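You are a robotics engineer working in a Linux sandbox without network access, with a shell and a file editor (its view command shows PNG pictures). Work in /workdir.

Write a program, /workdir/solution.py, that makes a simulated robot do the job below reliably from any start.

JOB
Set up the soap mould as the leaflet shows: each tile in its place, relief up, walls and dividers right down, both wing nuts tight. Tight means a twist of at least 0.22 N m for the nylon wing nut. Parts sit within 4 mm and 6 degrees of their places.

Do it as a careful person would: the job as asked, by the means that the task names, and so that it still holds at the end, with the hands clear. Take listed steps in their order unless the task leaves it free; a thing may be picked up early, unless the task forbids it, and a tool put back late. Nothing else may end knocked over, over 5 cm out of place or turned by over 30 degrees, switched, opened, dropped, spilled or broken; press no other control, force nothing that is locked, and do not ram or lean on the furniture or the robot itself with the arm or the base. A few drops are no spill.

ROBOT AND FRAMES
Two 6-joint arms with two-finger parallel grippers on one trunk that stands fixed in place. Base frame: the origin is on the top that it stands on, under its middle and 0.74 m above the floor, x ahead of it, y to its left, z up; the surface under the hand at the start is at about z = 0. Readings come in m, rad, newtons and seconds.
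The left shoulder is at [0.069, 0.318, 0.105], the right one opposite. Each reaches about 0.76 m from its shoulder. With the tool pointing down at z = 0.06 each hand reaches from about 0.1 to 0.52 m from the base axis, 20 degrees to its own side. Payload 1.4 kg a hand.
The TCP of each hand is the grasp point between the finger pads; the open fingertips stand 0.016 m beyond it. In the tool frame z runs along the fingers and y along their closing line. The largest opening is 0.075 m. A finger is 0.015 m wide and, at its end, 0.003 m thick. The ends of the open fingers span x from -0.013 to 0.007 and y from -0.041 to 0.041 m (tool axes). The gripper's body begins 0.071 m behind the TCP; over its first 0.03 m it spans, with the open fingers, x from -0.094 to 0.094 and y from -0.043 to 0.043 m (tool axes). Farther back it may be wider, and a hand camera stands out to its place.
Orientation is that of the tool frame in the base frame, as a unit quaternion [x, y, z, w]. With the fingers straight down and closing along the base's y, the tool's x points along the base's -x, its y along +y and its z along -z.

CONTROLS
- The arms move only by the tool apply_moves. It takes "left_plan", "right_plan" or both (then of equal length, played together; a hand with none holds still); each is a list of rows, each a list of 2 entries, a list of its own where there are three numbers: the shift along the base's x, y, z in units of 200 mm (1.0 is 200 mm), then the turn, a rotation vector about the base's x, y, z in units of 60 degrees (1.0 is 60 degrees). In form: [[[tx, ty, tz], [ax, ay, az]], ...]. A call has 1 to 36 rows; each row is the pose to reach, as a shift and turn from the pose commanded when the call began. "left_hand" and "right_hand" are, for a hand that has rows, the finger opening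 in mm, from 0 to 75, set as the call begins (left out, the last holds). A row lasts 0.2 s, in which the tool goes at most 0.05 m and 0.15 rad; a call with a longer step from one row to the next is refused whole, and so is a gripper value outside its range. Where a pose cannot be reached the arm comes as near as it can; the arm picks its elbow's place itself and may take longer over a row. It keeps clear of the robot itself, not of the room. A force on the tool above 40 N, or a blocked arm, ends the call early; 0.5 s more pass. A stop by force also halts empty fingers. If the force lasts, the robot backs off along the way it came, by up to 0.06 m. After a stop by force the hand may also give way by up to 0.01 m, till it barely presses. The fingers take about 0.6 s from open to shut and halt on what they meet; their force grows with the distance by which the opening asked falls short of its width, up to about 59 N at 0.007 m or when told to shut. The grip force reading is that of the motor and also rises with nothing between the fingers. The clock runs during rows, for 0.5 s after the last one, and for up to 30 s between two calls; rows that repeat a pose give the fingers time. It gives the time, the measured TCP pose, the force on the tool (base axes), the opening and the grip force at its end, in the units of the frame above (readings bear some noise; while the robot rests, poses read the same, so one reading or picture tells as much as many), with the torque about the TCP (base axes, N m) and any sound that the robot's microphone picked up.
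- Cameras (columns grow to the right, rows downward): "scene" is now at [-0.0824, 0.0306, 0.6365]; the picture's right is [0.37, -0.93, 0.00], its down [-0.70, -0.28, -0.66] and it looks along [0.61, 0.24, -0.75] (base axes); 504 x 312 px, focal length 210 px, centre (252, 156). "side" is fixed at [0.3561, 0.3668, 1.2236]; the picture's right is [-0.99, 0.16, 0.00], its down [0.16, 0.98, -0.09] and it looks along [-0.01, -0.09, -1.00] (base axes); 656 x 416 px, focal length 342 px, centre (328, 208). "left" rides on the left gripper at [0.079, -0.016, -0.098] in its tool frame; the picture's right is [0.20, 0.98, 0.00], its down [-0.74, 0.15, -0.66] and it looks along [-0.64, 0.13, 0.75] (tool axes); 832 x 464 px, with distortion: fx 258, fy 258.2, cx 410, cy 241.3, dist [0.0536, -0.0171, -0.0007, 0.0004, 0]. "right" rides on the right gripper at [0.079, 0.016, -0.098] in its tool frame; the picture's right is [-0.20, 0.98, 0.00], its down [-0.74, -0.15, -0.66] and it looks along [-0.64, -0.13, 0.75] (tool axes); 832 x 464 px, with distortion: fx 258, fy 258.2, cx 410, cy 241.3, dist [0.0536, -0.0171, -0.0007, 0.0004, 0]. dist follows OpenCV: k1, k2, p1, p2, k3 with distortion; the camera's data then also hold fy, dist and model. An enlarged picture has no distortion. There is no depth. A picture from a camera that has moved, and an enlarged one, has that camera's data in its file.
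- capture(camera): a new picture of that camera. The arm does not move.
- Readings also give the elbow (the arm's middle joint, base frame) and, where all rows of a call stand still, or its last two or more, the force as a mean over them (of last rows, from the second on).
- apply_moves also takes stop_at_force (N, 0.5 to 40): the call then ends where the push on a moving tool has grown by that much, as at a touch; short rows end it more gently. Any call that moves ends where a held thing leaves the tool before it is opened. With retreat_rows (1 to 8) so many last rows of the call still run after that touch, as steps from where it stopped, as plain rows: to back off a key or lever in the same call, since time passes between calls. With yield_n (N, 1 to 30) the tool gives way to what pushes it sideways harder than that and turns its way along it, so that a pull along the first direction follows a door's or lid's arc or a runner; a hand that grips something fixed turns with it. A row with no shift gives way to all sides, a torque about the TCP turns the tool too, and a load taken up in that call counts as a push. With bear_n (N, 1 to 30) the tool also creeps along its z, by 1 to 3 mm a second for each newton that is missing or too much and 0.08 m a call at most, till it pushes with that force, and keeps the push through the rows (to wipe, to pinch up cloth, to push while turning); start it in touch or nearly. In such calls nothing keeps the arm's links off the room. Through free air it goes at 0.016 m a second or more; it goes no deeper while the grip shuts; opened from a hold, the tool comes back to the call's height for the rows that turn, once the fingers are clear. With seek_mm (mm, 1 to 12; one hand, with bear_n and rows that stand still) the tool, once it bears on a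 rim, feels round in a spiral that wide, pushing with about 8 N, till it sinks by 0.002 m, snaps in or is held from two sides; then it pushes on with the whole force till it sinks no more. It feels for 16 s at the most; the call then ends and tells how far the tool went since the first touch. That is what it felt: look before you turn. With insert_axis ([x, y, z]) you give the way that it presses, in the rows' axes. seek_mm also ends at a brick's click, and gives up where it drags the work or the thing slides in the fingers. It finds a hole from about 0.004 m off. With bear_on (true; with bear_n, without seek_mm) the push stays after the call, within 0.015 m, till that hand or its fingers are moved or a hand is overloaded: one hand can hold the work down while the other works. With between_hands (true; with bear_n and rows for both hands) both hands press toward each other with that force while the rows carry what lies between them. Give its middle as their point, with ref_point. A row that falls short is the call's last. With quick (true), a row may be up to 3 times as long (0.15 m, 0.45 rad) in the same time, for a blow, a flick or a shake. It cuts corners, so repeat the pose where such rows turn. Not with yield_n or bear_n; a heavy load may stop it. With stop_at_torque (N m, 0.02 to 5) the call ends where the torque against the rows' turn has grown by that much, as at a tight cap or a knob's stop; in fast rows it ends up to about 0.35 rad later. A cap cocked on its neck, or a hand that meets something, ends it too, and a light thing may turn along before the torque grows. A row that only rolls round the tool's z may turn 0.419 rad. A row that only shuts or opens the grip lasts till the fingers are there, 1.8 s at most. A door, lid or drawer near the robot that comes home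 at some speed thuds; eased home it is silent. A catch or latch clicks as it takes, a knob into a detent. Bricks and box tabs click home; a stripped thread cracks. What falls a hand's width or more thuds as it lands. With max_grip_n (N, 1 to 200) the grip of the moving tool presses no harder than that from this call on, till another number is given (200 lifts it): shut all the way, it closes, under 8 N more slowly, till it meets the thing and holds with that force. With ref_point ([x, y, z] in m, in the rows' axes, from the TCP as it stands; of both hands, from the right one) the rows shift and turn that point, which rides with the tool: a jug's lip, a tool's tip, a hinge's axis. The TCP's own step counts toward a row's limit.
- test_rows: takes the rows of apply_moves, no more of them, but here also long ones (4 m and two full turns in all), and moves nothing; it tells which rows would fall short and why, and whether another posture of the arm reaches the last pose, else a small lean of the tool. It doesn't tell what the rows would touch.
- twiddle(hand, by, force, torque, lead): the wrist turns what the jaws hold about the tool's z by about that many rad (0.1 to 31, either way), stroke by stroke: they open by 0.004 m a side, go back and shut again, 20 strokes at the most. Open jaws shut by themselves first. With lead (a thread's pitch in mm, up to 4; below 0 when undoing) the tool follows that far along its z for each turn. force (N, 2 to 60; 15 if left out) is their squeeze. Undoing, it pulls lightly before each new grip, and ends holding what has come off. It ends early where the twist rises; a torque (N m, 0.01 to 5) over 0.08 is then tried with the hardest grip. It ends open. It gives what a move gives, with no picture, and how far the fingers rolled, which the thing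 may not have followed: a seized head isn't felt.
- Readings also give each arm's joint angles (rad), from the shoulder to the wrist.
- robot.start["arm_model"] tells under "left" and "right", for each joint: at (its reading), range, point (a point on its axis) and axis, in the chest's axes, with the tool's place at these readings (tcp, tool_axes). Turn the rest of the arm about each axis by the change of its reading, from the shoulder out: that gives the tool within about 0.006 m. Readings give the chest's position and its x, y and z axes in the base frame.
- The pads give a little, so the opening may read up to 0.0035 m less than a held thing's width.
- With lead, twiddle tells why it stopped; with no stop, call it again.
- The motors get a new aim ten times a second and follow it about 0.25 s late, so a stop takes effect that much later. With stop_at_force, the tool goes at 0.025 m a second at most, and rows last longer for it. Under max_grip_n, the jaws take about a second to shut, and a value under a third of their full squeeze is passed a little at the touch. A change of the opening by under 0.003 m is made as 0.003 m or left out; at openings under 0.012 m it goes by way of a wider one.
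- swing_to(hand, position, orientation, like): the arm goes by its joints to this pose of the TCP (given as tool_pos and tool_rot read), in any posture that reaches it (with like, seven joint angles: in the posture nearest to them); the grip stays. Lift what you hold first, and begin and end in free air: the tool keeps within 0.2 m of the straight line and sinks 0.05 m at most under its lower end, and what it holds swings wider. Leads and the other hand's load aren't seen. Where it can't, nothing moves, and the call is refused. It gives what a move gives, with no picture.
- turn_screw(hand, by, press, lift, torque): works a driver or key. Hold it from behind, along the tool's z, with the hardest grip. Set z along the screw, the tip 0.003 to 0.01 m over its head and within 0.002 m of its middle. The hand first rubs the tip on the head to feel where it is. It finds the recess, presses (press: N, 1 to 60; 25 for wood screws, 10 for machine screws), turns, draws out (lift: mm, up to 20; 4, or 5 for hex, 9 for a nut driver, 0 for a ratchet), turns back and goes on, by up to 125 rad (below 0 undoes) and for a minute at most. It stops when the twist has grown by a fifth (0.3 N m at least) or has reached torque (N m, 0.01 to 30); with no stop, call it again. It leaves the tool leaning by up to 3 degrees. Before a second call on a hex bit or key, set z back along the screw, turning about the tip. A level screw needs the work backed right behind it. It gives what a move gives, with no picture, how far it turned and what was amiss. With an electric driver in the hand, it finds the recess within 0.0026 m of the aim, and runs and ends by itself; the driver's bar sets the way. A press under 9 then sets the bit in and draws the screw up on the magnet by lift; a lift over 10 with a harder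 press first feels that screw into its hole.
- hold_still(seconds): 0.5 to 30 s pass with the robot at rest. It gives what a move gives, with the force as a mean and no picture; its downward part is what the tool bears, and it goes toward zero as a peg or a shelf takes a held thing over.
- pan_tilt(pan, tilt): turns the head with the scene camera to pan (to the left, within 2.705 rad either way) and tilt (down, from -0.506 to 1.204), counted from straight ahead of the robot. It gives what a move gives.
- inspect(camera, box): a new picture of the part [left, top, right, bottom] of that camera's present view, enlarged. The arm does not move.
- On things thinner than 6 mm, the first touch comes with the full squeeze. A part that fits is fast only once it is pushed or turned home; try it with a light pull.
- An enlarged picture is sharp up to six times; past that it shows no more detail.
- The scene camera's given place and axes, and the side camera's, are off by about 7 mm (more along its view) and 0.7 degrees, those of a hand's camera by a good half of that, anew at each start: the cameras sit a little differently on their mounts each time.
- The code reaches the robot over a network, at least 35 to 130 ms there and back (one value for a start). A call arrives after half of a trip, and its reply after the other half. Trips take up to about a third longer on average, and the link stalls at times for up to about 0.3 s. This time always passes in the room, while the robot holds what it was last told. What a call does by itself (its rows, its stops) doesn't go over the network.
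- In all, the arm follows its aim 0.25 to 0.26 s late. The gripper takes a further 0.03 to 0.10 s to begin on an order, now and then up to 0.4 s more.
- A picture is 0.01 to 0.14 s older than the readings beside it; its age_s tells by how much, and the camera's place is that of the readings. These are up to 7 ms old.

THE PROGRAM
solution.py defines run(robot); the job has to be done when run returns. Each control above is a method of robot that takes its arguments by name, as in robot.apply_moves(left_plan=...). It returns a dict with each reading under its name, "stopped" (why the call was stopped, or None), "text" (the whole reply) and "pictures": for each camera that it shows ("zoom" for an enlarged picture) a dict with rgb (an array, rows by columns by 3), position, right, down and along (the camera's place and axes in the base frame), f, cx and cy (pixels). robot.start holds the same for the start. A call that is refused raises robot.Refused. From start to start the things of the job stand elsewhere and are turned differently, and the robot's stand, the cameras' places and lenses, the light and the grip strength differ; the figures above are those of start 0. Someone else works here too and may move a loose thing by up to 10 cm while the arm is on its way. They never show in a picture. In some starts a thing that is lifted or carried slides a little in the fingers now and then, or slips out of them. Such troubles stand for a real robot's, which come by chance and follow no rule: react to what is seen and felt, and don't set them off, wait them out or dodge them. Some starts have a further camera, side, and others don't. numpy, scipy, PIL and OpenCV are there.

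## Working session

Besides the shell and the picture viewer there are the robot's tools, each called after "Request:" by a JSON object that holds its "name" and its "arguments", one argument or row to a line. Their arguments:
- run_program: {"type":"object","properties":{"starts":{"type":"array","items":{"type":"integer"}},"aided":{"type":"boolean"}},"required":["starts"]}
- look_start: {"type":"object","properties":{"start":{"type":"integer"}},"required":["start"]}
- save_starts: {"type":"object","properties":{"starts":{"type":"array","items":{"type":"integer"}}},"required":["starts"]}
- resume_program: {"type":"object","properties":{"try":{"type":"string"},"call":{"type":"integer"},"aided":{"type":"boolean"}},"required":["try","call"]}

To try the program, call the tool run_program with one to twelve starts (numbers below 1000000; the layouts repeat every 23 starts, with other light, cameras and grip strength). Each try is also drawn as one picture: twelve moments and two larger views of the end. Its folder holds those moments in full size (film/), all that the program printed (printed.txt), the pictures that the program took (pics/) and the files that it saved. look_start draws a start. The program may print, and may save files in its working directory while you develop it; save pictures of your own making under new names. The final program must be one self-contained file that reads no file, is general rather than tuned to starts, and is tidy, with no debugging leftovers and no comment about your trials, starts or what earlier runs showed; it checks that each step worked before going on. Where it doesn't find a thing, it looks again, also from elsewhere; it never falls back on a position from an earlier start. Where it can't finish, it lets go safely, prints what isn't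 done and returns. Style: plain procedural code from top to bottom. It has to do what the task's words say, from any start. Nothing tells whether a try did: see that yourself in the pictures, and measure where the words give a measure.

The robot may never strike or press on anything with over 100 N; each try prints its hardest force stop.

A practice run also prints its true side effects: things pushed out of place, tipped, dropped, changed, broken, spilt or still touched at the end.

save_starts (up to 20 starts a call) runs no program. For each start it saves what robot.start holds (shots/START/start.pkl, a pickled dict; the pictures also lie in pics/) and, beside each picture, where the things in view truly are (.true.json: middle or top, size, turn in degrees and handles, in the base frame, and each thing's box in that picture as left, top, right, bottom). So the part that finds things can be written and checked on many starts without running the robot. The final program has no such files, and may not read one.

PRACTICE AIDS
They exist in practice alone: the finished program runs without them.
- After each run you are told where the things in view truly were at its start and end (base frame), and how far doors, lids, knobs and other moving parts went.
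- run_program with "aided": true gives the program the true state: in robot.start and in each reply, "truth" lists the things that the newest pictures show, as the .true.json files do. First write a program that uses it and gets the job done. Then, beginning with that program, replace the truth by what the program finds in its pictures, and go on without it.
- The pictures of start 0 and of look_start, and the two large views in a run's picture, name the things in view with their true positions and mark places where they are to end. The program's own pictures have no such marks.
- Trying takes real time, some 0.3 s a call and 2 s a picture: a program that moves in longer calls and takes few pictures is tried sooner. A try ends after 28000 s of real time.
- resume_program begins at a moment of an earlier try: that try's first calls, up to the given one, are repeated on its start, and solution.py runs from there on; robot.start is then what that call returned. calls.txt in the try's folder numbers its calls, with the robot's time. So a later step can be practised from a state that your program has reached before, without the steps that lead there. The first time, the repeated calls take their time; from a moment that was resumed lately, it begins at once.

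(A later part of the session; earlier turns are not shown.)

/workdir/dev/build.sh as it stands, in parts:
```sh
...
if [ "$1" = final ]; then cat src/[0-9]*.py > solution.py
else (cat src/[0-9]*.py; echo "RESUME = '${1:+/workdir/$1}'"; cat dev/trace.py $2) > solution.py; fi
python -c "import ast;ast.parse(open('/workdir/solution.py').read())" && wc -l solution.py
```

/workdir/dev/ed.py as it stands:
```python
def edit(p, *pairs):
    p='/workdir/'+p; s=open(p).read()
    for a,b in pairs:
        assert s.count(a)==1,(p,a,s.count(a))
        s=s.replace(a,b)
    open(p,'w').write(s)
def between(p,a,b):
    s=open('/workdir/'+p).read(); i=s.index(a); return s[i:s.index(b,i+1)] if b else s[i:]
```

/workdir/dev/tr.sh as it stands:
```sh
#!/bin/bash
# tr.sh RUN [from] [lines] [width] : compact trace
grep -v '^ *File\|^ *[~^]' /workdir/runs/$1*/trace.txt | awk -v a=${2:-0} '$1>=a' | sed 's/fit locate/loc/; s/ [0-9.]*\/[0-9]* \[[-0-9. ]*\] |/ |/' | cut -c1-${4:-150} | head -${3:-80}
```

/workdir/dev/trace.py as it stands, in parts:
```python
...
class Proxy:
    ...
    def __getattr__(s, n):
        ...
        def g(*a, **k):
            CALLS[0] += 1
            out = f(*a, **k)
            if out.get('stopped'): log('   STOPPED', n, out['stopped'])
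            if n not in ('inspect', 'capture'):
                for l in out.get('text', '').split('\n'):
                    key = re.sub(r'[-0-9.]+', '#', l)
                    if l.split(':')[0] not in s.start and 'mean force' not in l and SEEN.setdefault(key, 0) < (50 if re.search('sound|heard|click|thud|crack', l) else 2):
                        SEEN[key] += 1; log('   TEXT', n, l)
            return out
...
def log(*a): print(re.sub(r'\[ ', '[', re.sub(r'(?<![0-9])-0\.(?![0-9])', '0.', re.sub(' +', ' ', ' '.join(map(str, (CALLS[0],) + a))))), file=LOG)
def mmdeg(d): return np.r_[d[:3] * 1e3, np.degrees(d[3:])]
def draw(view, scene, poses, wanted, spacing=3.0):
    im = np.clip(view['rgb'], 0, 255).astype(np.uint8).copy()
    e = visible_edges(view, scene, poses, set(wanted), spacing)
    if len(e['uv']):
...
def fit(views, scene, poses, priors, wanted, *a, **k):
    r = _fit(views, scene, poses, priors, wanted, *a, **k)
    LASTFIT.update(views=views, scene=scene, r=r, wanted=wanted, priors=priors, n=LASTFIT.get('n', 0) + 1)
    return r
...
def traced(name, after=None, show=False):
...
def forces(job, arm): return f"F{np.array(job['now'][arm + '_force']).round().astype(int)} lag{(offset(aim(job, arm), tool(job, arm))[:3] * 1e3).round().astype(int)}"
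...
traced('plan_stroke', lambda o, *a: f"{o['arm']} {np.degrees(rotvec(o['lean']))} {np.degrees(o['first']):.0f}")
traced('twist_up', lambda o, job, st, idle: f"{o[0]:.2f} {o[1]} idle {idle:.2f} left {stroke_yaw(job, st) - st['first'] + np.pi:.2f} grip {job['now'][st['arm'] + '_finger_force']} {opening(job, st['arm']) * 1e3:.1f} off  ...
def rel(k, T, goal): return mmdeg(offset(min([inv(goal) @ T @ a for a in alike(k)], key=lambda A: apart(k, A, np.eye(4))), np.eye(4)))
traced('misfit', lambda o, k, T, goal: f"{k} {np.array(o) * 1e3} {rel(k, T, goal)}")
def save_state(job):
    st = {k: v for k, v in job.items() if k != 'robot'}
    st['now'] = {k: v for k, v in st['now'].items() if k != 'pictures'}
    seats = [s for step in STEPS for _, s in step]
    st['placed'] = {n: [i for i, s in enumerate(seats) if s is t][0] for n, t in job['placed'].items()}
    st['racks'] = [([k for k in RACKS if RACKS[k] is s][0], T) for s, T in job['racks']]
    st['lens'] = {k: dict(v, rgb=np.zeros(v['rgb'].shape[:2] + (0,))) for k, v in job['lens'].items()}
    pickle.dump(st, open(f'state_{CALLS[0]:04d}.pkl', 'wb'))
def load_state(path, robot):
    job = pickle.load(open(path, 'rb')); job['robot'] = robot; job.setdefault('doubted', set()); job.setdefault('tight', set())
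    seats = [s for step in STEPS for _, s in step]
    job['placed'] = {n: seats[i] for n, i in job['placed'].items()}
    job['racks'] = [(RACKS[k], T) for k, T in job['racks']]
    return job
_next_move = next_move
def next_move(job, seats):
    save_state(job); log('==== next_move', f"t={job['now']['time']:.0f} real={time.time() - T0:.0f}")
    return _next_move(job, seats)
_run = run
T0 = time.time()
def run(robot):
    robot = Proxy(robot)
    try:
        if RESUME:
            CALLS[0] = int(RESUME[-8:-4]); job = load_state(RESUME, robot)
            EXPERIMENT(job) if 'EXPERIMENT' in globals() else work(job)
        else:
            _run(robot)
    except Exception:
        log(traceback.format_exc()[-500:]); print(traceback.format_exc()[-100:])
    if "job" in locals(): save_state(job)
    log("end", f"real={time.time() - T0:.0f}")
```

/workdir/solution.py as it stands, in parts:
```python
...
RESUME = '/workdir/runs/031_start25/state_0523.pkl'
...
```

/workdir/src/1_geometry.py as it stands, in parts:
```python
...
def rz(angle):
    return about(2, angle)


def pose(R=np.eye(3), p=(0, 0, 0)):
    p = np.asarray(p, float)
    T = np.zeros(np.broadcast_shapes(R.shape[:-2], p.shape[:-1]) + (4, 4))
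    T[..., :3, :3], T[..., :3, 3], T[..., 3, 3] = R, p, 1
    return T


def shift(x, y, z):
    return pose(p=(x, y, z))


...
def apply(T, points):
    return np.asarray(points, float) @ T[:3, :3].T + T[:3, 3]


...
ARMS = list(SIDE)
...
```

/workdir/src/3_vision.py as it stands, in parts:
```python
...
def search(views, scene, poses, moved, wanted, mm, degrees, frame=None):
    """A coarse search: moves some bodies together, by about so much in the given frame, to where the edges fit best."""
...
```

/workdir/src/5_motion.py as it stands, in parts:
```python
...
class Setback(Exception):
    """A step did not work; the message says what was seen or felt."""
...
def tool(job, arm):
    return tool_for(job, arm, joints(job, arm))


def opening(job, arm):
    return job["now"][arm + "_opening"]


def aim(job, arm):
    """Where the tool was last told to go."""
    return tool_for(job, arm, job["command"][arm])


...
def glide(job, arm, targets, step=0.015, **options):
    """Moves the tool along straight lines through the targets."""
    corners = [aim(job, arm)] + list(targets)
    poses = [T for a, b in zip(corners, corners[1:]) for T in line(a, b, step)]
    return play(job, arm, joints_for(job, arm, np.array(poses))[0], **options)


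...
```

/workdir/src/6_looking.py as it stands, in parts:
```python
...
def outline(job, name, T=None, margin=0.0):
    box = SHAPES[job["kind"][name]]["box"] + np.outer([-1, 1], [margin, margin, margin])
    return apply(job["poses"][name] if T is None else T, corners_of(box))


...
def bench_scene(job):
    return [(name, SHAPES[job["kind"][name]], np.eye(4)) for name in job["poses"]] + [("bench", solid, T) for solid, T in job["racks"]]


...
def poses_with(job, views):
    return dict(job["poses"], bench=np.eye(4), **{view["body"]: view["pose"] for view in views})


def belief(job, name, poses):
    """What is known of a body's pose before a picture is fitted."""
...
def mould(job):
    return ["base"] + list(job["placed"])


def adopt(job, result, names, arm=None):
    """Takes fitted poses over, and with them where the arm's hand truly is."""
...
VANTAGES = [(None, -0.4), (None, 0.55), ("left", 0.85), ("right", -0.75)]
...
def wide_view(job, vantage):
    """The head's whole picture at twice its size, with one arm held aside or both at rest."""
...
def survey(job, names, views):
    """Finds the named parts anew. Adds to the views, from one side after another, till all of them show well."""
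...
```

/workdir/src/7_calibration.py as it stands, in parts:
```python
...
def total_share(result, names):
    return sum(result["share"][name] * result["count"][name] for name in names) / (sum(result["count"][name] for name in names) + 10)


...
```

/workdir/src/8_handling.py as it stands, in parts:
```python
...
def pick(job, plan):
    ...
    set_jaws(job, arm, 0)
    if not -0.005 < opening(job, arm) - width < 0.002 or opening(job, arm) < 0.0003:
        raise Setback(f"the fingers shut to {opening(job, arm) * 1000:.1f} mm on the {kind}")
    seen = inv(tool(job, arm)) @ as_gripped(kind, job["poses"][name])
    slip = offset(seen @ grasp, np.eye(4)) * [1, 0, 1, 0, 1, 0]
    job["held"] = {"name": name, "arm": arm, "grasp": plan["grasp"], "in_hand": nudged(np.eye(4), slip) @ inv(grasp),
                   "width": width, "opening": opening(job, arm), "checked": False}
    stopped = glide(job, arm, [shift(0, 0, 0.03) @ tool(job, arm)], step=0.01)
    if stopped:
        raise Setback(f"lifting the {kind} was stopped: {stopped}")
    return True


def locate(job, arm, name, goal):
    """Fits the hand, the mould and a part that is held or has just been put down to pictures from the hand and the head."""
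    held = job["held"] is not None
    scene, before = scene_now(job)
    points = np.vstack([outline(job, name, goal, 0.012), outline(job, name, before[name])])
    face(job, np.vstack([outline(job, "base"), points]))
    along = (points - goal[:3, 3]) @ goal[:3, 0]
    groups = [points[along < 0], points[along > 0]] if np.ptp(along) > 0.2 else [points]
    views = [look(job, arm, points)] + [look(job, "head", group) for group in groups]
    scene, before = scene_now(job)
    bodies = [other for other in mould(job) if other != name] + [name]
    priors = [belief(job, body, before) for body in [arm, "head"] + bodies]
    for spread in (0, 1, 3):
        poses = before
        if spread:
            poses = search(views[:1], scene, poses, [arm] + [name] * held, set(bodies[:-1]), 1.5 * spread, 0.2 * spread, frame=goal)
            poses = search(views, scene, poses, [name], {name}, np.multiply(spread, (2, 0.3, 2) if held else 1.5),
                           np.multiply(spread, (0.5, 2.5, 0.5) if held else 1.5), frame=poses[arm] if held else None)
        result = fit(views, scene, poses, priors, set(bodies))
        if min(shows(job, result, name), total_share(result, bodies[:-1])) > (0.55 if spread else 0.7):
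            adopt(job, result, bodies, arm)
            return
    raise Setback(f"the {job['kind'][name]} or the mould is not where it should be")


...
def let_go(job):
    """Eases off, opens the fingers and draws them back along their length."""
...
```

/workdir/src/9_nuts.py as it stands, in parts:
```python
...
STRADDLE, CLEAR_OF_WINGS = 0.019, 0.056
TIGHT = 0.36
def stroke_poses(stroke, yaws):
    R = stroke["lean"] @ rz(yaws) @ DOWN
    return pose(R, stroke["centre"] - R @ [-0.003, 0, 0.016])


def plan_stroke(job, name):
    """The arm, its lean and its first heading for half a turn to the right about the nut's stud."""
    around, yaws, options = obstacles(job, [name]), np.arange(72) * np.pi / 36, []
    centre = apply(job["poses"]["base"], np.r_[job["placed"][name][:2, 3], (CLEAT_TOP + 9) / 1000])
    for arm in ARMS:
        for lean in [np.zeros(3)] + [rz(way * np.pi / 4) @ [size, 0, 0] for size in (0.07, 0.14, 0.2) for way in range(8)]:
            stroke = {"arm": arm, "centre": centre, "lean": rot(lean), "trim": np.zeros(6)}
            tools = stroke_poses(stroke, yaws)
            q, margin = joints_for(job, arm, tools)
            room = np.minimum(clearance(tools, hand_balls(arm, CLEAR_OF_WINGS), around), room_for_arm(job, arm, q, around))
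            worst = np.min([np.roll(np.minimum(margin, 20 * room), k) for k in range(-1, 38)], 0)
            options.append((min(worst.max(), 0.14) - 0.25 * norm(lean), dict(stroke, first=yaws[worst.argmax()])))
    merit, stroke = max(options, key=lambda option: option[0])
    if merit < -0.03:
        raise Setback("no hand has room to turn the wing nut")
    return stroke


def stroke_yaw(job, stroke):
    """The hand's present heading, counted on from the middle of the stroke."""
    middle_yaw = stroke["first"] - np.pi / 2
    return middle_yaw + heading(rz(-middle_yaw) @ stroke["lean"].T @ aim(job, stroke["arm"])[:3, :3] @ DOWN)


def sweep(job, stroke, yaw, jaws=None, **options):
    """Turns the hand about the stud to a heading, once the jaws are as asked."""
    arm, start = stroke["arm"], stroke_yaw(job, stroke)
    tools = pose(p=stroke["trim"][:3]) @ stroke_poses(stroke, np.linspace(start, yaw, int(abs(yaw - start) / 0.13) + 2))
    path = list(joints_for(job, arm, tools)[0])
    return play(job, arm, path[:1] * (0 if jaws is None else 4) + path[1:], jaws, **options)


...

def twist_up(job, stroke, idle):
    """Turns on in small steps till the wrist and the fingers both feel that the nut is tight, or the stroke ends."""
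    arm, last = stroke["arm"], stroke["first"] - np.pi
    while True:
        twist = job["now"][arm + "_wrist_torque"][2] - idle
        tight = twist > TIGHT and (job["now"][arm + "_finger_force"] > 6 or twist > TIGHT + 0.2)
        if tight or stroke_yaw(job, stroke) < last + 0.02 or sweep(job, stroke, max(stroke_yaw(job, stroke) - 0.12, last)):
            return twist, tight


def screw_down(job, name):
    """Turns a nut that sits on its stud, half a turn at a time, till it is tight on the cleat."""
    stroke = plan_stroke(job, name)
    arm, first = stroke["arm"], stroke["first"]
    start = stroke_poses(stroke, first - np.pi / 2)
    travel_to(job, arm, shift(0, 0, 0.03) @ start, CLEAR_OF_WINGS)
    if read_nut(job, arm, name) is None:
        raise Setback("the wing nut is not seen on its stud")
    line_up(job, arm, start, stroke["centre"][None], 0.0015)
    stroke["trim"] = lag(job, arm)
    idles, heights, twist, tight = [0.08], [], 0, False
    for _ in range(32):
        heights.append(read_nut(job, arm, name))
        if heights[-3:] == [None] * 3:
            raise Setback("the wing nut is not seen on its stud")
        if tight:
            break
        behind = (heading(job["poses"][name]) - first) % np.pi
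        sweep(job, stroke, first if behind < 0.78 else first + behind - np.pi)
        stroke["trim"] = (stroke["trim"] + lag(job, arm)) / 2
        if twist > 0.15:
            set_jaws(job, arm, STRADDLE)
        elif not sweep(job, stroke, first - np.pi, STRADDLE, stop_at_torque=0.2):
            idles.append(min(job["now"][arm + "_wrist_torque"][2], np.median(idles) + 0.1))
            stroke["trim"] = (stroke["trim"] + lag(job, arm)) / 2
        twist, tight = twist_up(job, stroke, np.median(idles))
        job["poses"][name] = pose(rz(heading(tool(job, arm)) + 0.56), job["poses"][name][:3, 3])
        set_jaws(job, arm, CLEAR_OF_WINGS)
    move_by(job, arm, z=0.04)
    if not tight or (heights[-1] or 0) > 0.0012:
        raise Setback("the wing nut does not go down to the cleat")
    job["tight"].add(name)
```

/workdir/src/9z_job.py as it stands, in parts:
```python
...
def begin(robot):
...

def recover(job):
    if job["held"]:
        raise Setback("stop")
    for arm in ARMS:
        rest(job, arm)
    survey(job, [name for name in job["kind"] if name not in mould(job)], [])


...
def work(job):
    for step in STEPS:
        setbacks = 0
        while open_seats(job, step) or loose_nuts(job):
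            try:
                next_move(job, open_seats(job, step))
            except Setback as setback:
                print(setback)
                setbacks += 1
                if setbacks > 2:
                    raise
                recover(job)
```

```bash
cd /workdir; dev/tr.sh 033 0 400 150 | grep -v 'set_jaws right 56\|set_jaws left 56\|fit read_nut' | head -120
```

```text
523 ==== next_move t=790 real=0
523 plan_move nut 2 right g42 seat 0 cost 5.1 hops 1
525 fit sight x1 right | nut 2 0.52/120 [-0.3 0.9 -0.1 -3.2 0.8 1.4]
529 line_up [-0.3 0.9 -0.2 0. 0.3 0. ] F[0 0 0] lag[-1 -1 0]
532 lower [1.8 0.1 4.4 0. -0.7 -0.1] z 19.3 F[0 -1 5] lag[-4 -2 -13]
533 set_jaws right 0.0 -> 36.7 49.9 at [421.8 -249.5 18.8] F[0 0 4] lag[-2 -2 -12]
537 loc x1 right | nut 2 0.61/124 [0.8 -0.4 -0.6 0.3 0.3 1.3]
537 misfit nut [3.7 20.8] [-2.1 2.5 20.4 0.4 -1.3 -0.8]
539 line_up [0.3 0.4 2.7 0.1 -0.2 0. ] F[1 -1 -1] lag[-2 1 0]
542 lower [-0.2 0.1 1.8 0.6 -0.5 -0.2] z 108.2 F[0 -4 5] lag[-1 1 -9]
544 loc x1 right | nut 2 0.65/131 [0.5 -0.1 0.5 0.2 2.5 0.1]
544 misfit nut [0.6 0.4] [-0.1 -0.4 -0.1 -2.9 0.3 0. ]
546 set_jaws right 55.2 -> 54.7 0.0 at [343.2 -98.7 108.7] F[-1 0 0] lag[0 0 1]
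547 ==== next_move t=825 real=25
547 plan_stroke right [0. 0. 0.] 110
549 read_nut 7.0 yaw 8
551 line_up [0.5 0.2 -0.4 0.2 0. 0.1] F[1 1 0] lag[-1 -1 4]
552 read_nut 6.7 yaw 9
554 twist_up -0.02 False idle 0.06 left 0.00 grip 1.0 19.0 off [1.4 1.9 0.8] F[-1 0 1] lag[-2 -4 3]
556 read_nut 5.3 yaw 140
558 twist_up 0.01 False idle 0.08 left 0.00 grip 1.1 19.2 off [2.3 -0.3 2.8] F[2 1 2] lag[-5 -1 0]
560 read_nut 4.7 yaw 144
562 twist_up 0.01 False idle 0.08 left 0.00 grip 1.0 19.4 off [2.5 -0.5 0.1] F[3 1 1] lag[-5 0 2]
564 read_nut 4.1 yaw 144
566 twist_up -0.05 False idle 0.08 left 0.00 grip 0.1 19.2 off [0.5 -0.7 1.6] F[1 1 0] lag[-4 0 1]
568 read_nut 3.5 yaw 131
570 twist_up -0.06 False idle 0.06 left 0.00 grip 0.1 19.2 off [0.5 0. 0.6] F[1 0 1] lag[-3 0 2]
572 read_nut 3.2 yaw 130
574 twist_up 0.00 False idle 0.04 left 0.00 grip 0.7 18.7 off [2.3 -0.3 0.8] F[2 1 2] lag[-5 0 2]
576 read_nut 2.7 yaw 143
578 twist_up 0.01 False idle 0.05 left 0.00 grip 1.9 19.0 off [2.9 -1.6 0.1] F[2 1 1] lag[-6 1 3]
580 read_nut 2.1 yaw 143
582 twist_up 0.00 False idle 0.06 left 0.00 grip 1.7 19.2 off [1.8 -0.4 0.2] F[2 0 0] lag[-5 0 3]
584 read_nut 1.7 yaw 143
586 twist_up 0.04 False idle 0.06 left 0.00 grip 1.4 18.7 off [3. -1.1 1.5] F[2 1 1] lag[-6 1 2]
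588 read_nut 1.4 yaw 143
590 twist_up 0.02 False idle 0.06 left 0.00 grip 1.2 19.0 off [1.4 -0.4 -0.3] F[1 1 0] lag[-4 0 3]
592 read_nut 0.9 yaw 143
594 twist_up 0.00 False idle 0.06 left 0.00 grip 0.9 19.2 off [2.7 -1.1 1.6] F[3 1 1] lag[-5 1 1]
596 read_nut 0.9 yaw 145
598 twist_up 0.05 False idle 0.06 left 0.00 grip 1.4 19.2 off [3.2 -2. 1.6] F[2 0 1] lag[-6 2 1]
600 read_nut 0.7 yaw 145
602 STOPPED apply_moves stopped in row 28 (right hand): the torque grew by the amount asked; the commanded pose is now the measured one
602 TEXT apply_moves stopped in row 28 (right hand): the torque grew by the amount asked; the commanded pose is now the measured one
605 twist_up 0.26 False idle 0.06 left 0.00 grip 7.3 19.9 off [4.9 -3.4 3.5] F[4 -1 3] lag[-8 4 -1]
607 read_nut 0.3 yaw 153
609 set_jaws right 19.0 -> 20.9 9.3 at [339.1 -89. 106.5] F[0 1 0] lag[0 -1 3]
612 twist_up 0.39 True idle 0.06 left 2.78 grip 23.9 22.1 off [-2.5 2.7 -1.1] F[-2 -1 0] lag[0 -3 4]
614 read_nut 0.6 yaw 142
615 ==== next_move t=1025 real=212
615 plan_move nut 1 right g40 seat None cost 6.6 hops 2
618 fit sight x1 right | nut 1 0.52/131 [0.9 1.5 -0.1 -2.4 3. 0.5]
618 ==== next_move t=1030 real=215
618 plan_move nut 1 right g41 seat 0 cost 5.6 hops 1
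620 fit sight x1 right | nut 1 0.51/119 [0.7 1. -0.1 -2.3 2.9 0.4]
623 line_up [0.6 -0.5 -0.3 -0.3 -0.2 0.1] F[0 1 1] lag[-3 0 -10]
625 lower [-0.3 -1.3 3.6 -0.2 -0.2 0. ] z 19.2 F[2 -1 7] lag[-2 2 -17]
626 set_jaws right 0.0 -> 36.7 49.9 at [495.2 44.6 18.7] F[-2 -3 2] lag[-3 1 -17]
630 loc x1 right | nut 1 0.57/145 [-0.4 0.3 1.4 -1.3 -0.8 -0.6]
630 misfit nut [3.6 19.9] [-2.7 2.1 19.2 1.7 1.4 -0.6]
634 line_up [-0.1 0.6 0.7 0.4 -0.1 0. ] F[0 0 1] lag[-1 -1 -2]
637 lower [-0.1 0.7 6.1 1.6 0.9 -0.1] z 112.5 F[2 -4 6] lag[-1 -2 -16]
639 loc x1 right | nut 1 0.54/147 [0. -0.5 0.2 1.6 0.4 0.8]
639 misfit nut [1.9 5.7] [-0.3 -1.5 4.9 -2.2 -1.5 0.9]
640 scrub z 108.8 F[2 -4 5] lag[-1 -2 -12]
641 lower [0.3 1.3 2.1 0.7 1.8 0.7] z 108.7 F[3 -2 7] lag[-1 -3 -14]
643 loc x1 right | nut 1 0.56/146 [-0.1 -0.4 0.3 1.8 1.5 0.8]
643 misfit nut [1.5 1.2] [0.5 -0.4 0. -3.1 -2.6 1.8]
645 set_jaws right 47.0 -> 46.8 0.0 at [118.6 -8.6 109.2] F[0 0 0] lag[0 0 0]
646 ==== next_move t=1072 real=254
646 plan_stroke left [0. 0. 0.] 0
648 TEXT apply_moves left joints allow a turn about the tool's z of: [1.745, -2.443]
649 read_nut 7.2 yaw 40
650 TEXT apply_moves left joints allow a turn about the tool's z of: [1.745, -2.443]
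650 line_up [-0.3 -1.2 3. -0.2 0. -0.2] F[1 0 2] lag[-1 0 -3]
651 read_nut 7.0 yaw 41
653 twist_up 0.01 False idle 0.08 left -0.00 grip 1.1 18.7 off [0.5 -3. -3. ] F[0 0 0] lag[-1 3 3]
655 read_nut 5.6 yaw 31
657 twist_up 0.00 False idle 0.08 left -0.00 grip 1.9 19.0 off [-2.1 -2.1 -0.8] F[0 -3 1] lag[1 3 4]
659 read_nut 4.9 yaw 34
661 twist_up 0.00 False idle 0.08 left -0.00 grip 1.1 19.2 off [-1.6 -1.9 -0.1] F[0 -3 0] lag[1 3 4]
663 read_nut 4.2 yaw 34
665 STOPPED apply_moves stopped in row 10 (left hand): the held thing left the tool; the commanded pose is now the measured one
665 TEXT apply_moves stopped in row 10 (left hand): the held thing left the tool; the commanded pose is now the measured one
686 twist_up -0.01 False idle 0.08 left 0.02 grip 3.3 18.7 off [-4.7 -2.5 2.2] F[0 -4 1] lag[4 4 2]
688 read_nut 3.9 yaw 34
690 twist_up 0.00 False idle 0.08 left -0.00 grip 1.2 19.0 off [-0.9 -1.3 2.1] F[-1 0 0] lag[1 3 2]
692 read_nut 3.7 yaw 34
694 twist_up -0.02 False idle 0.08 left -0.00 grip 1.0 19.2 off [-1.5 -1.4 0.7] F[0 -4 2] lag[2 3 1]
696 read_nut 3.3 yaw 34
698 twist_up -0.04 False idle 0.08 left -0.00 grip 1.0 18.7 off [-1.9 -1.4 0.7] F[1 -3 1] lag[3 3 2]
700 read_nut 2.6 yaw 33
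702 twist_up -0.04 False idle 0.08 left -0.00 grip 1.0 19.0 off [-1.7 -2. 0.6] F[0 -1 1] lag[3 3 1]
704 read_nut 2.0 yaw 33
706 twist_up -0.01 False idle 0.08 left -0.00 grip 0.9 19.2 off [-1.2 -0.9 -0.1] F[-1 -3 1] lag[3 3 1]
708 read_nut 1.6 yaw 34
710 twist_up -0.02 False idle 0.08 left -0.00 grip 1.4 19.2 off [-3.1 -1.3 1.3] F[-1 -4 2] lag[5 3 0]
712 read_nut 1.3 yaw 35
714 twist_up -0.02 False idle 0.07 left -0.00 grip 2.7 19.7 off [-3.4 -2.4 -1.1] F[-1 -3 2] lag[5 4 3]
716 read_nut 0.8 yaw 36
718 twist_up 0.00 False idle 0.08 left -0.00 grip 5.2 19.7 off [-4.2 -3.1 -0.2] F[0 -2 1] lag[5 5 2]
720 read_nut 0.4 yaw 37
722 STOPPED apply_moves stopped in row 9 (left hand): the torque grew by the amount asked; the commanded pose is now the measured one
722 TEXT apply_moves stopped in row 9 (left hand): the torque grew by the amount asked; the commanded pose is now the measured one
727 twist_up 0.40 True idle 0.08 left 2.09 grip 20.7 22.3 off [3.6 -2.5 -0.1] F[0 0 -2] lag[-2 5 2]
729 read_nut 0.1 yaw 174
730 end real=439
```

```bash
cd /workdir; python - <<'E'
exec(open('/workdir/dev/ed.py').read())
P='src/9_nuts.py'
edit(P,('R @ [-0.003, 0, 0.016])','R @ [-0.002, -0.0015, 0.016])'),
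 (', "trim": np.zeros(6)}',', "trim": np.zeros(6), "idle": [0.08], "snug": False}'),
 (between(P,'def twist_up','def screw_down'),'''def turn_nut(job, stroke):
    """Takes the nut round to the stroke's end, in small steps once it is snug. Gives True as soon as it is tight."""
    arm, last, jaws = stroke["arm"], stroke["first"] - np.pi, STRADDLE
    for _ in range(35):
        if stroke["snug"]:
            stopped = sweep(job, stroke, max(stroke_yaw(job, stroke) - 0.12 * (jaws is None), last), jaws)
        else:
            stopped = sweep(job, stroke, last, jaws, stop_at_torque=0.2)
        torque, jaws = job["now"][arm + "_wrist_torque"][2], None
        twist = torque - np.median(stroke["idle"])
        if twist > TIGHT and (job["now"][arm + "_finger_force"] > 6 or twist > TIGHT + 0.2):
            return True
        if stroke_yaw(job, stroke) < last + 0.02:
            break
        stroke["snug"] |= "torque" in (stopped or "")
    stroke["snug"] = twist > 0.13
    stroke["idle"] += [torque] * (not stroke["snug"])
    return False


'''),
 (between(P,'    idles, heights, twist, tight','        heights.append'),'''    heights, tight = [], False
    for _ in range(32):
'''),
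 (between(P,'        if twist > 0.15:','        job["poses"][name] = pose(rz(heading'),'''        tight = turn_nut(job, stroke)
'''))
edit('src/5_motion.py',('''        if stopped:
            return stopped
    return None
''','''        held = job["held"]
        if held and held["arm"] == arm and opening(job, arm) < max(held["opening"] - 0.008, held["opening"] / 3):
            job["poses"][held["name"]], job["held"] = tool(job, arm) @ held["in_hand"], None
            raise Setback(f"the {job['kind'][held['name']]} slipped out of the fingers")
        if stopped:
            return stopped
    return None
'''))
edit('src/8_handling.py',("for spread in (0, 1, 3):","for spread in (0, 1, 3, 6):"))
P='src/9z_job.py'
edit(P,(between(P,'def recover','def run'),'''def get_clear(job, arm):
    """Lifts what the hand holds over the mould, or else lets go of whatever is between its fingers and draws back."""
    held = job["held"]
    if held and held["arm"] == arm:
        lowest = outline(job, held["name"], tool(job, arm) @ held["in_hand"])[:, 2].min()
        if lowest < 0.1 and glide(job, arm, [shift(0, 0, 0.105 - lowest) @ tool(job, arm)], step=0.008):
            let_go(job)
    elif tool(job, arm)[2, 3] < 0.125:
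        glide(job, arm, [tool(job, arm)] * 2, jaws=opening(job, arm) + 0.012 * (job["now"][arm + "_finger_force"] > 3))
        glide(job, arm, [aim(job, arm) @ shift(0, 0, -0.03)], step=0.008)


def find_mould(job, views):
    """Finds the base again, with all that is on it."""
    names, scene, before = mould(job), bench_scene(job), poses_with(job, views)
    for mm in (0, 5, 25, 60):
        poses = search(views, scene, before, names, set(names), (mm, mm, 0), (0, 0, mm / 4)) if mm else before
        result = fit(views, scene, poses, [belief(job, name, poses) for name in names], set(names), (6, 4, 3), 3.0)
        if total_share(result, names) > 0.6:
            return adopt(job, result, names)
    raise Setback("the mould is not to be seen")


def recover(job):
    """Gets the hands out of the way and finds the mould and the loose parts anew."""
    for arm in ARMS:
        if arm in job["out"]:
            get_clear(job, arm)
    views = [wide_view(job, vantage) for vantage in VANTAGES[:2]]
    find_mould(job, views)
    survey(job, [name for name in job["kind"] if name not in mould(job) and not (job["held"] and job["held"]["name"] == name)], views)


'''),('setbacks > 2','setbacks > 3'))
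edit('dev/trace.py',(between('dev/trace.py',"traced('twist_up'","def rel("),
"""traced('turn_nut', lambda o, job, st: f"{o} {job['now'][st['arm'] + '_wrist_torque'][2]:.2f} idle {np.median(st['idle']):.2f} left {stroke_yaw(job, st) - st['first'] + np.pi:.2f} grip {job['now'][st['arm'] + '_finger_force']} {opening(job, st['arm']) * 1e3:.1f} off {(apply(tool(job, st['arm']), [-0.002, -0.0015, 0.016]) - st['centre']) * 1e3} {forces(job, st['arm'])}")
traced('find_mould', None, True)
"""),
 ("_run = run\n","JOB = {}; _begin = begin\ndef begin(robot):\n    JOB['job'] = _begin(robot); return JOB['job']\n_run = run\n"),
 ("job = load_state(RESUME, robot)","job = JOB['job'] = load_state(RESUME, robot)"),
 ('''if "job" in locals(): save_state(job)''','''if JOB: save_state(JOB['job'])'''),
 ("def next_move(job, seats):\n    save_state(job); log('==== next_move', f\"t={job['now']['time']:.0f} real={time.time() - T0:.0f}\")\n    return _next_move(job, seats)",
  "def next_move(job, seats):\n    save_state(job); log('==== next_move', f\"t={job['now']['time']:.0f} real={time.time() - T0:.0f} placed={len(job['placed'])}\")\n    try:\n        return _next_move(job, seats)\n    except Setback as e:\n        log('!!!!', e); raise"),
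 ("if l.split(':')[0] not in s.start and 'mean force' not in l and","if l.split(':')[0] not in s.start and 'mean force' not in l and 'joints allow' not in l and 'stopped in row' not in l and"))
E
dev/build.sh; df -h /workdir | tail -1; du -sh runs
```

```text
2067 solution.py
/dev/vda        252G  2.5G   79G   3% /
915M	runs
```

```bash
cd /workdir; ls; wc -l src/*.py; cat dev/build.sh; cat dev/tr.sh; cat dev/trace.py
```

```text
dev
pics
runs
shots
solution.py
src
start0
  149 src/1_geometry.py
  173 src/2_shapes.py
  244 src/3_vision.py
  328 src/4_planning.py
  168 src/5_motion.py
  334 src/6_looking.py
  115 src/7_calibration.py
  214 src/8_handling.py
  109 src/9_nuts.py
  106 src/9z_job.py
 1940 total
#!/bin/bash
# build.sh [final | STATE.pkl [extra.py]]
cd /workdir
if [ "$1" = final ]; then cat src/[0-9]*.py > solution.py
else (cat src/[0-9]*.py; echo "RESUME = '${1:+/workdir/$1}'"; cat dev/trace.py $2) > solution.py; fi
python -c "import ast;ast.parse(open('/workdir/solution.py').read())" && wc -l solution.py
#!/bin/bash
# tr.sh RUN [from] [lines] [width] : compact trace
grep -v '^ *File\|^ *[~^]' /workdir/runs/$1*/trace.txt | awk -v a=${2:-0} '$1>=a' | sed 's/fit locate/loc/; s/ [0-9.]*\/[0-9]* \[[-0-9. ]*\] |/ |/' | cut -c1-${4:-150} | head -${3:-80}

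# ================= dev only
import re, pickle, time, json, os, traceback
np.set_printoptions(precision=1, suppress=True, linewidth=220)
LOG = open('trace.txt', 'w', buffering=1)
CALLS = [0]; SEEN = {}
class Proxy:
    def __init__(s, r): s.r = r; s.start = r.start; s.Refused = r.Refused
    def __getattr__(s, n):
        f = getattr(s.r, n)
        def g(*a, **k):
            CALLS[0] += 1
            out = f(*a, **k)
            if out.get('stopped'): log('   STOPPED', n, out['stopped'])
            if n not in ('inspect', 'capture'):
                for l in out.get('text', '').split('\n'):
                    key = re.sub(r'[-0-9.]+', '#', l)
                    if l.split(':')[0] not in s.start and 'mean force' not in l and 'joints allow' not in l and 'stopped in row' not in l and SEEN.setdefault(key, 0) < (50 if re.search('sound|heard|click|thud|crack', l) else 2):
                        SEEN[key] += 1; log('   TEXT', n, l)
            return out
        return g
def log(*a): print(re.sub(r'\[ ', '[', re.sub(r'(?<![0-9])-0\.(?![0-9])', '0.', re.sub(' +', ' ', ' '.join(map(str, (CALLS[0],) + a))))), file=LOG)
def mmdeg(d): return np.r_[d[:3] * 1e3, np.degrees(d[3:])]
def draw(view, scene, poses, wanted, spacing=3.0):
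    im = np.clip(view['rgb'], 0, 255).astype(np.uint8).copy()
    e = visible_edges(view, scene, poses, set(wanted), spacing)
    if len(e['uv']):
        e['at'], e['quality'] = edge_candidates(view, e, 3)
        gap, w, _ = edge_residuals(view, e, poses, [], 2.5)
        for p, g, ww in zip(e['uv'], gap, w):
            im[int(round(p[1])), int(round(p[0]))] = (0, 255, 255) if ww > 0.1 and abs(g) < 1.3 else (255, 0, 0)
    return im
DEPTH = [0]; LASTFIT = {}
_fit = fit
def fit(views, scene, poses, priors, wanted, *a, **k):
    r = _fit(views, scene, poses, priors, wanted, *a, **k)
    LASTFIT.update(views=views, scene=scene, r=r, wanted=wanted, priors=priors, n=LASTFIT.get('n', 0) + 1)
    return r
def show_fit(tag):
    if 'r' not in LASTFIT: return
    f = LASTFIT; r = f['r']
    ims = [draw(v, f['scene'], r['poses'], f['wanted']) for v in f['views']]
    h = max(i.shape[0] for i in ims)
    cv2.imwrite(f'fit_{CALLS[0]:04d}_{tag}.jpg', np.hstack([np.pad(i, ((0, h - i.shape[0]), (0, 0), (0, 0))) for i in ims])[..., ::-1], [1, 92])
    out = []
    for p in f['priors']:
        P = r['poses'][p['parent']] if p['parent'] else np.eye(4)
        d = mmdeg(offset(inv(P) @ r['poses'][p['body']], p['nominal']))
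        if p is f['priors'][-1] or p is f['priors'][0] or np.abs(d).max() > 2:
            out.append(f"{p['body'].split(' at ')[0]} {r['share'].get(p['body'], total_share(r, f['wanted'])):.2f}/{r['count'].get(p['body'], sum(r['count'].values()))} {d}")
    log('   fit', tag, f"x{f['n']}", ' | '.join(out)); LASTFIT.clear()
def traced(name, after=None, show=False):
    f = globals()[name]
    def g(*a, **k):
        t = time.time()
        if show: LASTFIT.clear()
        try:
            out = f(*a, **k)
        except Setback as e:
            if show: show_fit(name)
            log(name, 'SETBACK', e); raise
        if show: show_fit(name)
        if after: log(name, after(out, *a, **k))
        return out
    globals()[name] = g
def forces(job, arm): return f"F{np.array(job['now'][arm + '_force']).round().astype(int)} lag{(offset(aim(job, arm), tool(job, arm))[:3] * 1e3).round().astype(int)}"
traced('fingertips_seen', lambda o, *a: None if o is None else o * 1e3, True)
traced('landmark_view', None, True)
traced('solve_calibration', lambda o, job, c, *a: f"{c} {o} dq{np.degrees(job['calibration'][c])} stand{mmdeg(offset(job['stand'][c], np.eye(4)))} mount{mmdeg(offset(job['mount'][c], job['nominal mount'][c]))}")
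traced('map_clutter', lambda o, job, *a: np.array([job['walls'][1][2][1], job['walls'][0][3][1]]) * 1e3)
traced('survey', lambda o, job, names, v: f"{len(v)} views " + ' '.join(f"{n}:{MERIT.get(n, 0):.2f}{np.round(job['poses'][n][:3, 3] * 1e3).astype(int) if n in job['poses'] else None}" for n in names))
MERIT = {}
_spot = spot
def spot(job, v, name, *a, **k):
    o = _spot(job, v, name, *a, **k); MERIT[name] = o[0]; return o
traced('sight', None, True)
traced('locate', None, True)
traced('plan_move', lambda p, *a: p and f"{p['name']} {p['arm']} g{p['grasp']} seat {p['seat']} cost {p['cost']:.1f} hops {p['hops']}")
traced('line_up', lambda o, job, arm, target, *a, **k: f"{mmdeg(offset(tool(job, arm), target))} {forces(job, arm)}")
traced('scrub', lambda o, job, arm, *a: f"z {tool(job, arm)[2, 3] * 1e3:.1f} {forces(job, arm)}")
traced('lower', lambda o, job, arm, target, *a, **k: f"{mmdeg(offset(tool(job, arm), target))} z {tool(job, arm)[2, 3] * 1e3:.1f} {forces(job, arm)}")
traced('set_jaws', lambda o, job, arm, w, *a, **k: f"{arm} {w * 1e3:.1f} -> {opening(job, arm) * 1e3:.1f} {job['now'][arm + '_finger_force']} at {tool(job, arm)[:3, 3] * 1e3} {forces(job, arm)}")
traced('read_nut', lambda o, job, arm, name: o and f"{o * 1e3:.1f} yaw {np.degrees(heading(job['poses'][name])) % 180:.0f}", True)
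traced('plan_stroke', lambda o, *a: f"{o['arm']} {np.degrees(rotvec(o['lean']))} {np.degrees(o['first']):.0f}")
traced('turn_nut', lambda o, job, st: f"{o} {job['now'][st['arm'] + '_wrist_torque'][2]:.2f} idle {np.median(st['idle']):.2f} left {stroke_yaw(job, st) - st['first'] + np.pi:.2f} grip {job['now'][st['arm'] + '_finger_force']} {opening(job, st['arm']) * 1e3:.1f} off {(apply(tool(job, st['arm']), [-0.002, -0.0015, 0.016]) - st['centre']) * 1e3} {forces(job, st['arm'])}")
traced('find_mould', None, True)
def rel(k, T, goal): return mmdeg(offset(min([inv(goal) @ T @ a for a in alike(k)], key=lambda A: apart(k, A, np.eye(4))), np.eye(4)))
traced('misfit', lambda o, k, T, goal: f"{k} {np.array(o) * 1e3} {rel(k, T, goal)}")
def save_state(job):
    st = {k: v for k, v in job.items() if k != 'robot'}
    st['now'] = {k: v for k, v in st['now'].items() if k != 'pictures'}
    seats = [s for step in STEPS for _, s in step]
    st['placed'] = {n: [i for i, s in enumerate(seats) if s is t][0] for n, t in job['placed'].items()}
    st['racks'] = [([k for k in RACKS if RACKS[k] is s][0], T) for s, T in job['racks']]
    st['lens'] = {k: dict(v, rgb=np.zeros(v['rgb'].shape[:2] + (0,))) for k, v in job['lens'].items()}
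    pickle.dump(st, open(f'state_{CALLS[0]:04d}.pkl', 'wb'))
def load_state(path, robot):
    job = pickle.load(open(path, 'rb')); job['robot'] = robot; job.setdefault('doubted', set()); job.setdefault('tight', set())
    seats = [s for step in STEPS for _, s in step]
    job['placed'] = {n: seats[i] for n, i in job['placed'].items()}
    job['racks'] = [(RACKS[k], T) for k, T in job['racks']]
    return job
_next_move = next_move
def next_move(job, seats):
    save_state(job); log('==== next_move', f"t={job['now']['time']:.0f} real={time.time() - T0:.0f} placed={len(job['placed'])}")
    try:
        return _next_move(job, seats)
    except Setback as e:
        log('!!!!', e); raise
JOB = {}; _begin = begin
def begin(robot):
    JOB['job'] = _begin(robot); return JOB['job']
_run = run
T0 = time.time()
def run(robot):
    robot = Proxy(robot)
    try:
        if RESUME:
            CALLS[0] = int(RESUME[-8:-4]); job = JOB['job'] = load_state(RESUME, robot)
            EXPERIMENT(job) if 'EXPERIMENT' in globals() else work(job)
        else:
            _run(robot)
    except Exception:
        log(traceback.format_exc()[-500:]); print(traceback.format_exc()[-100:])
    if JOB: save_state(JOB['job'])
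    log("end", f"real={time.time() - T0:.0f}")
```

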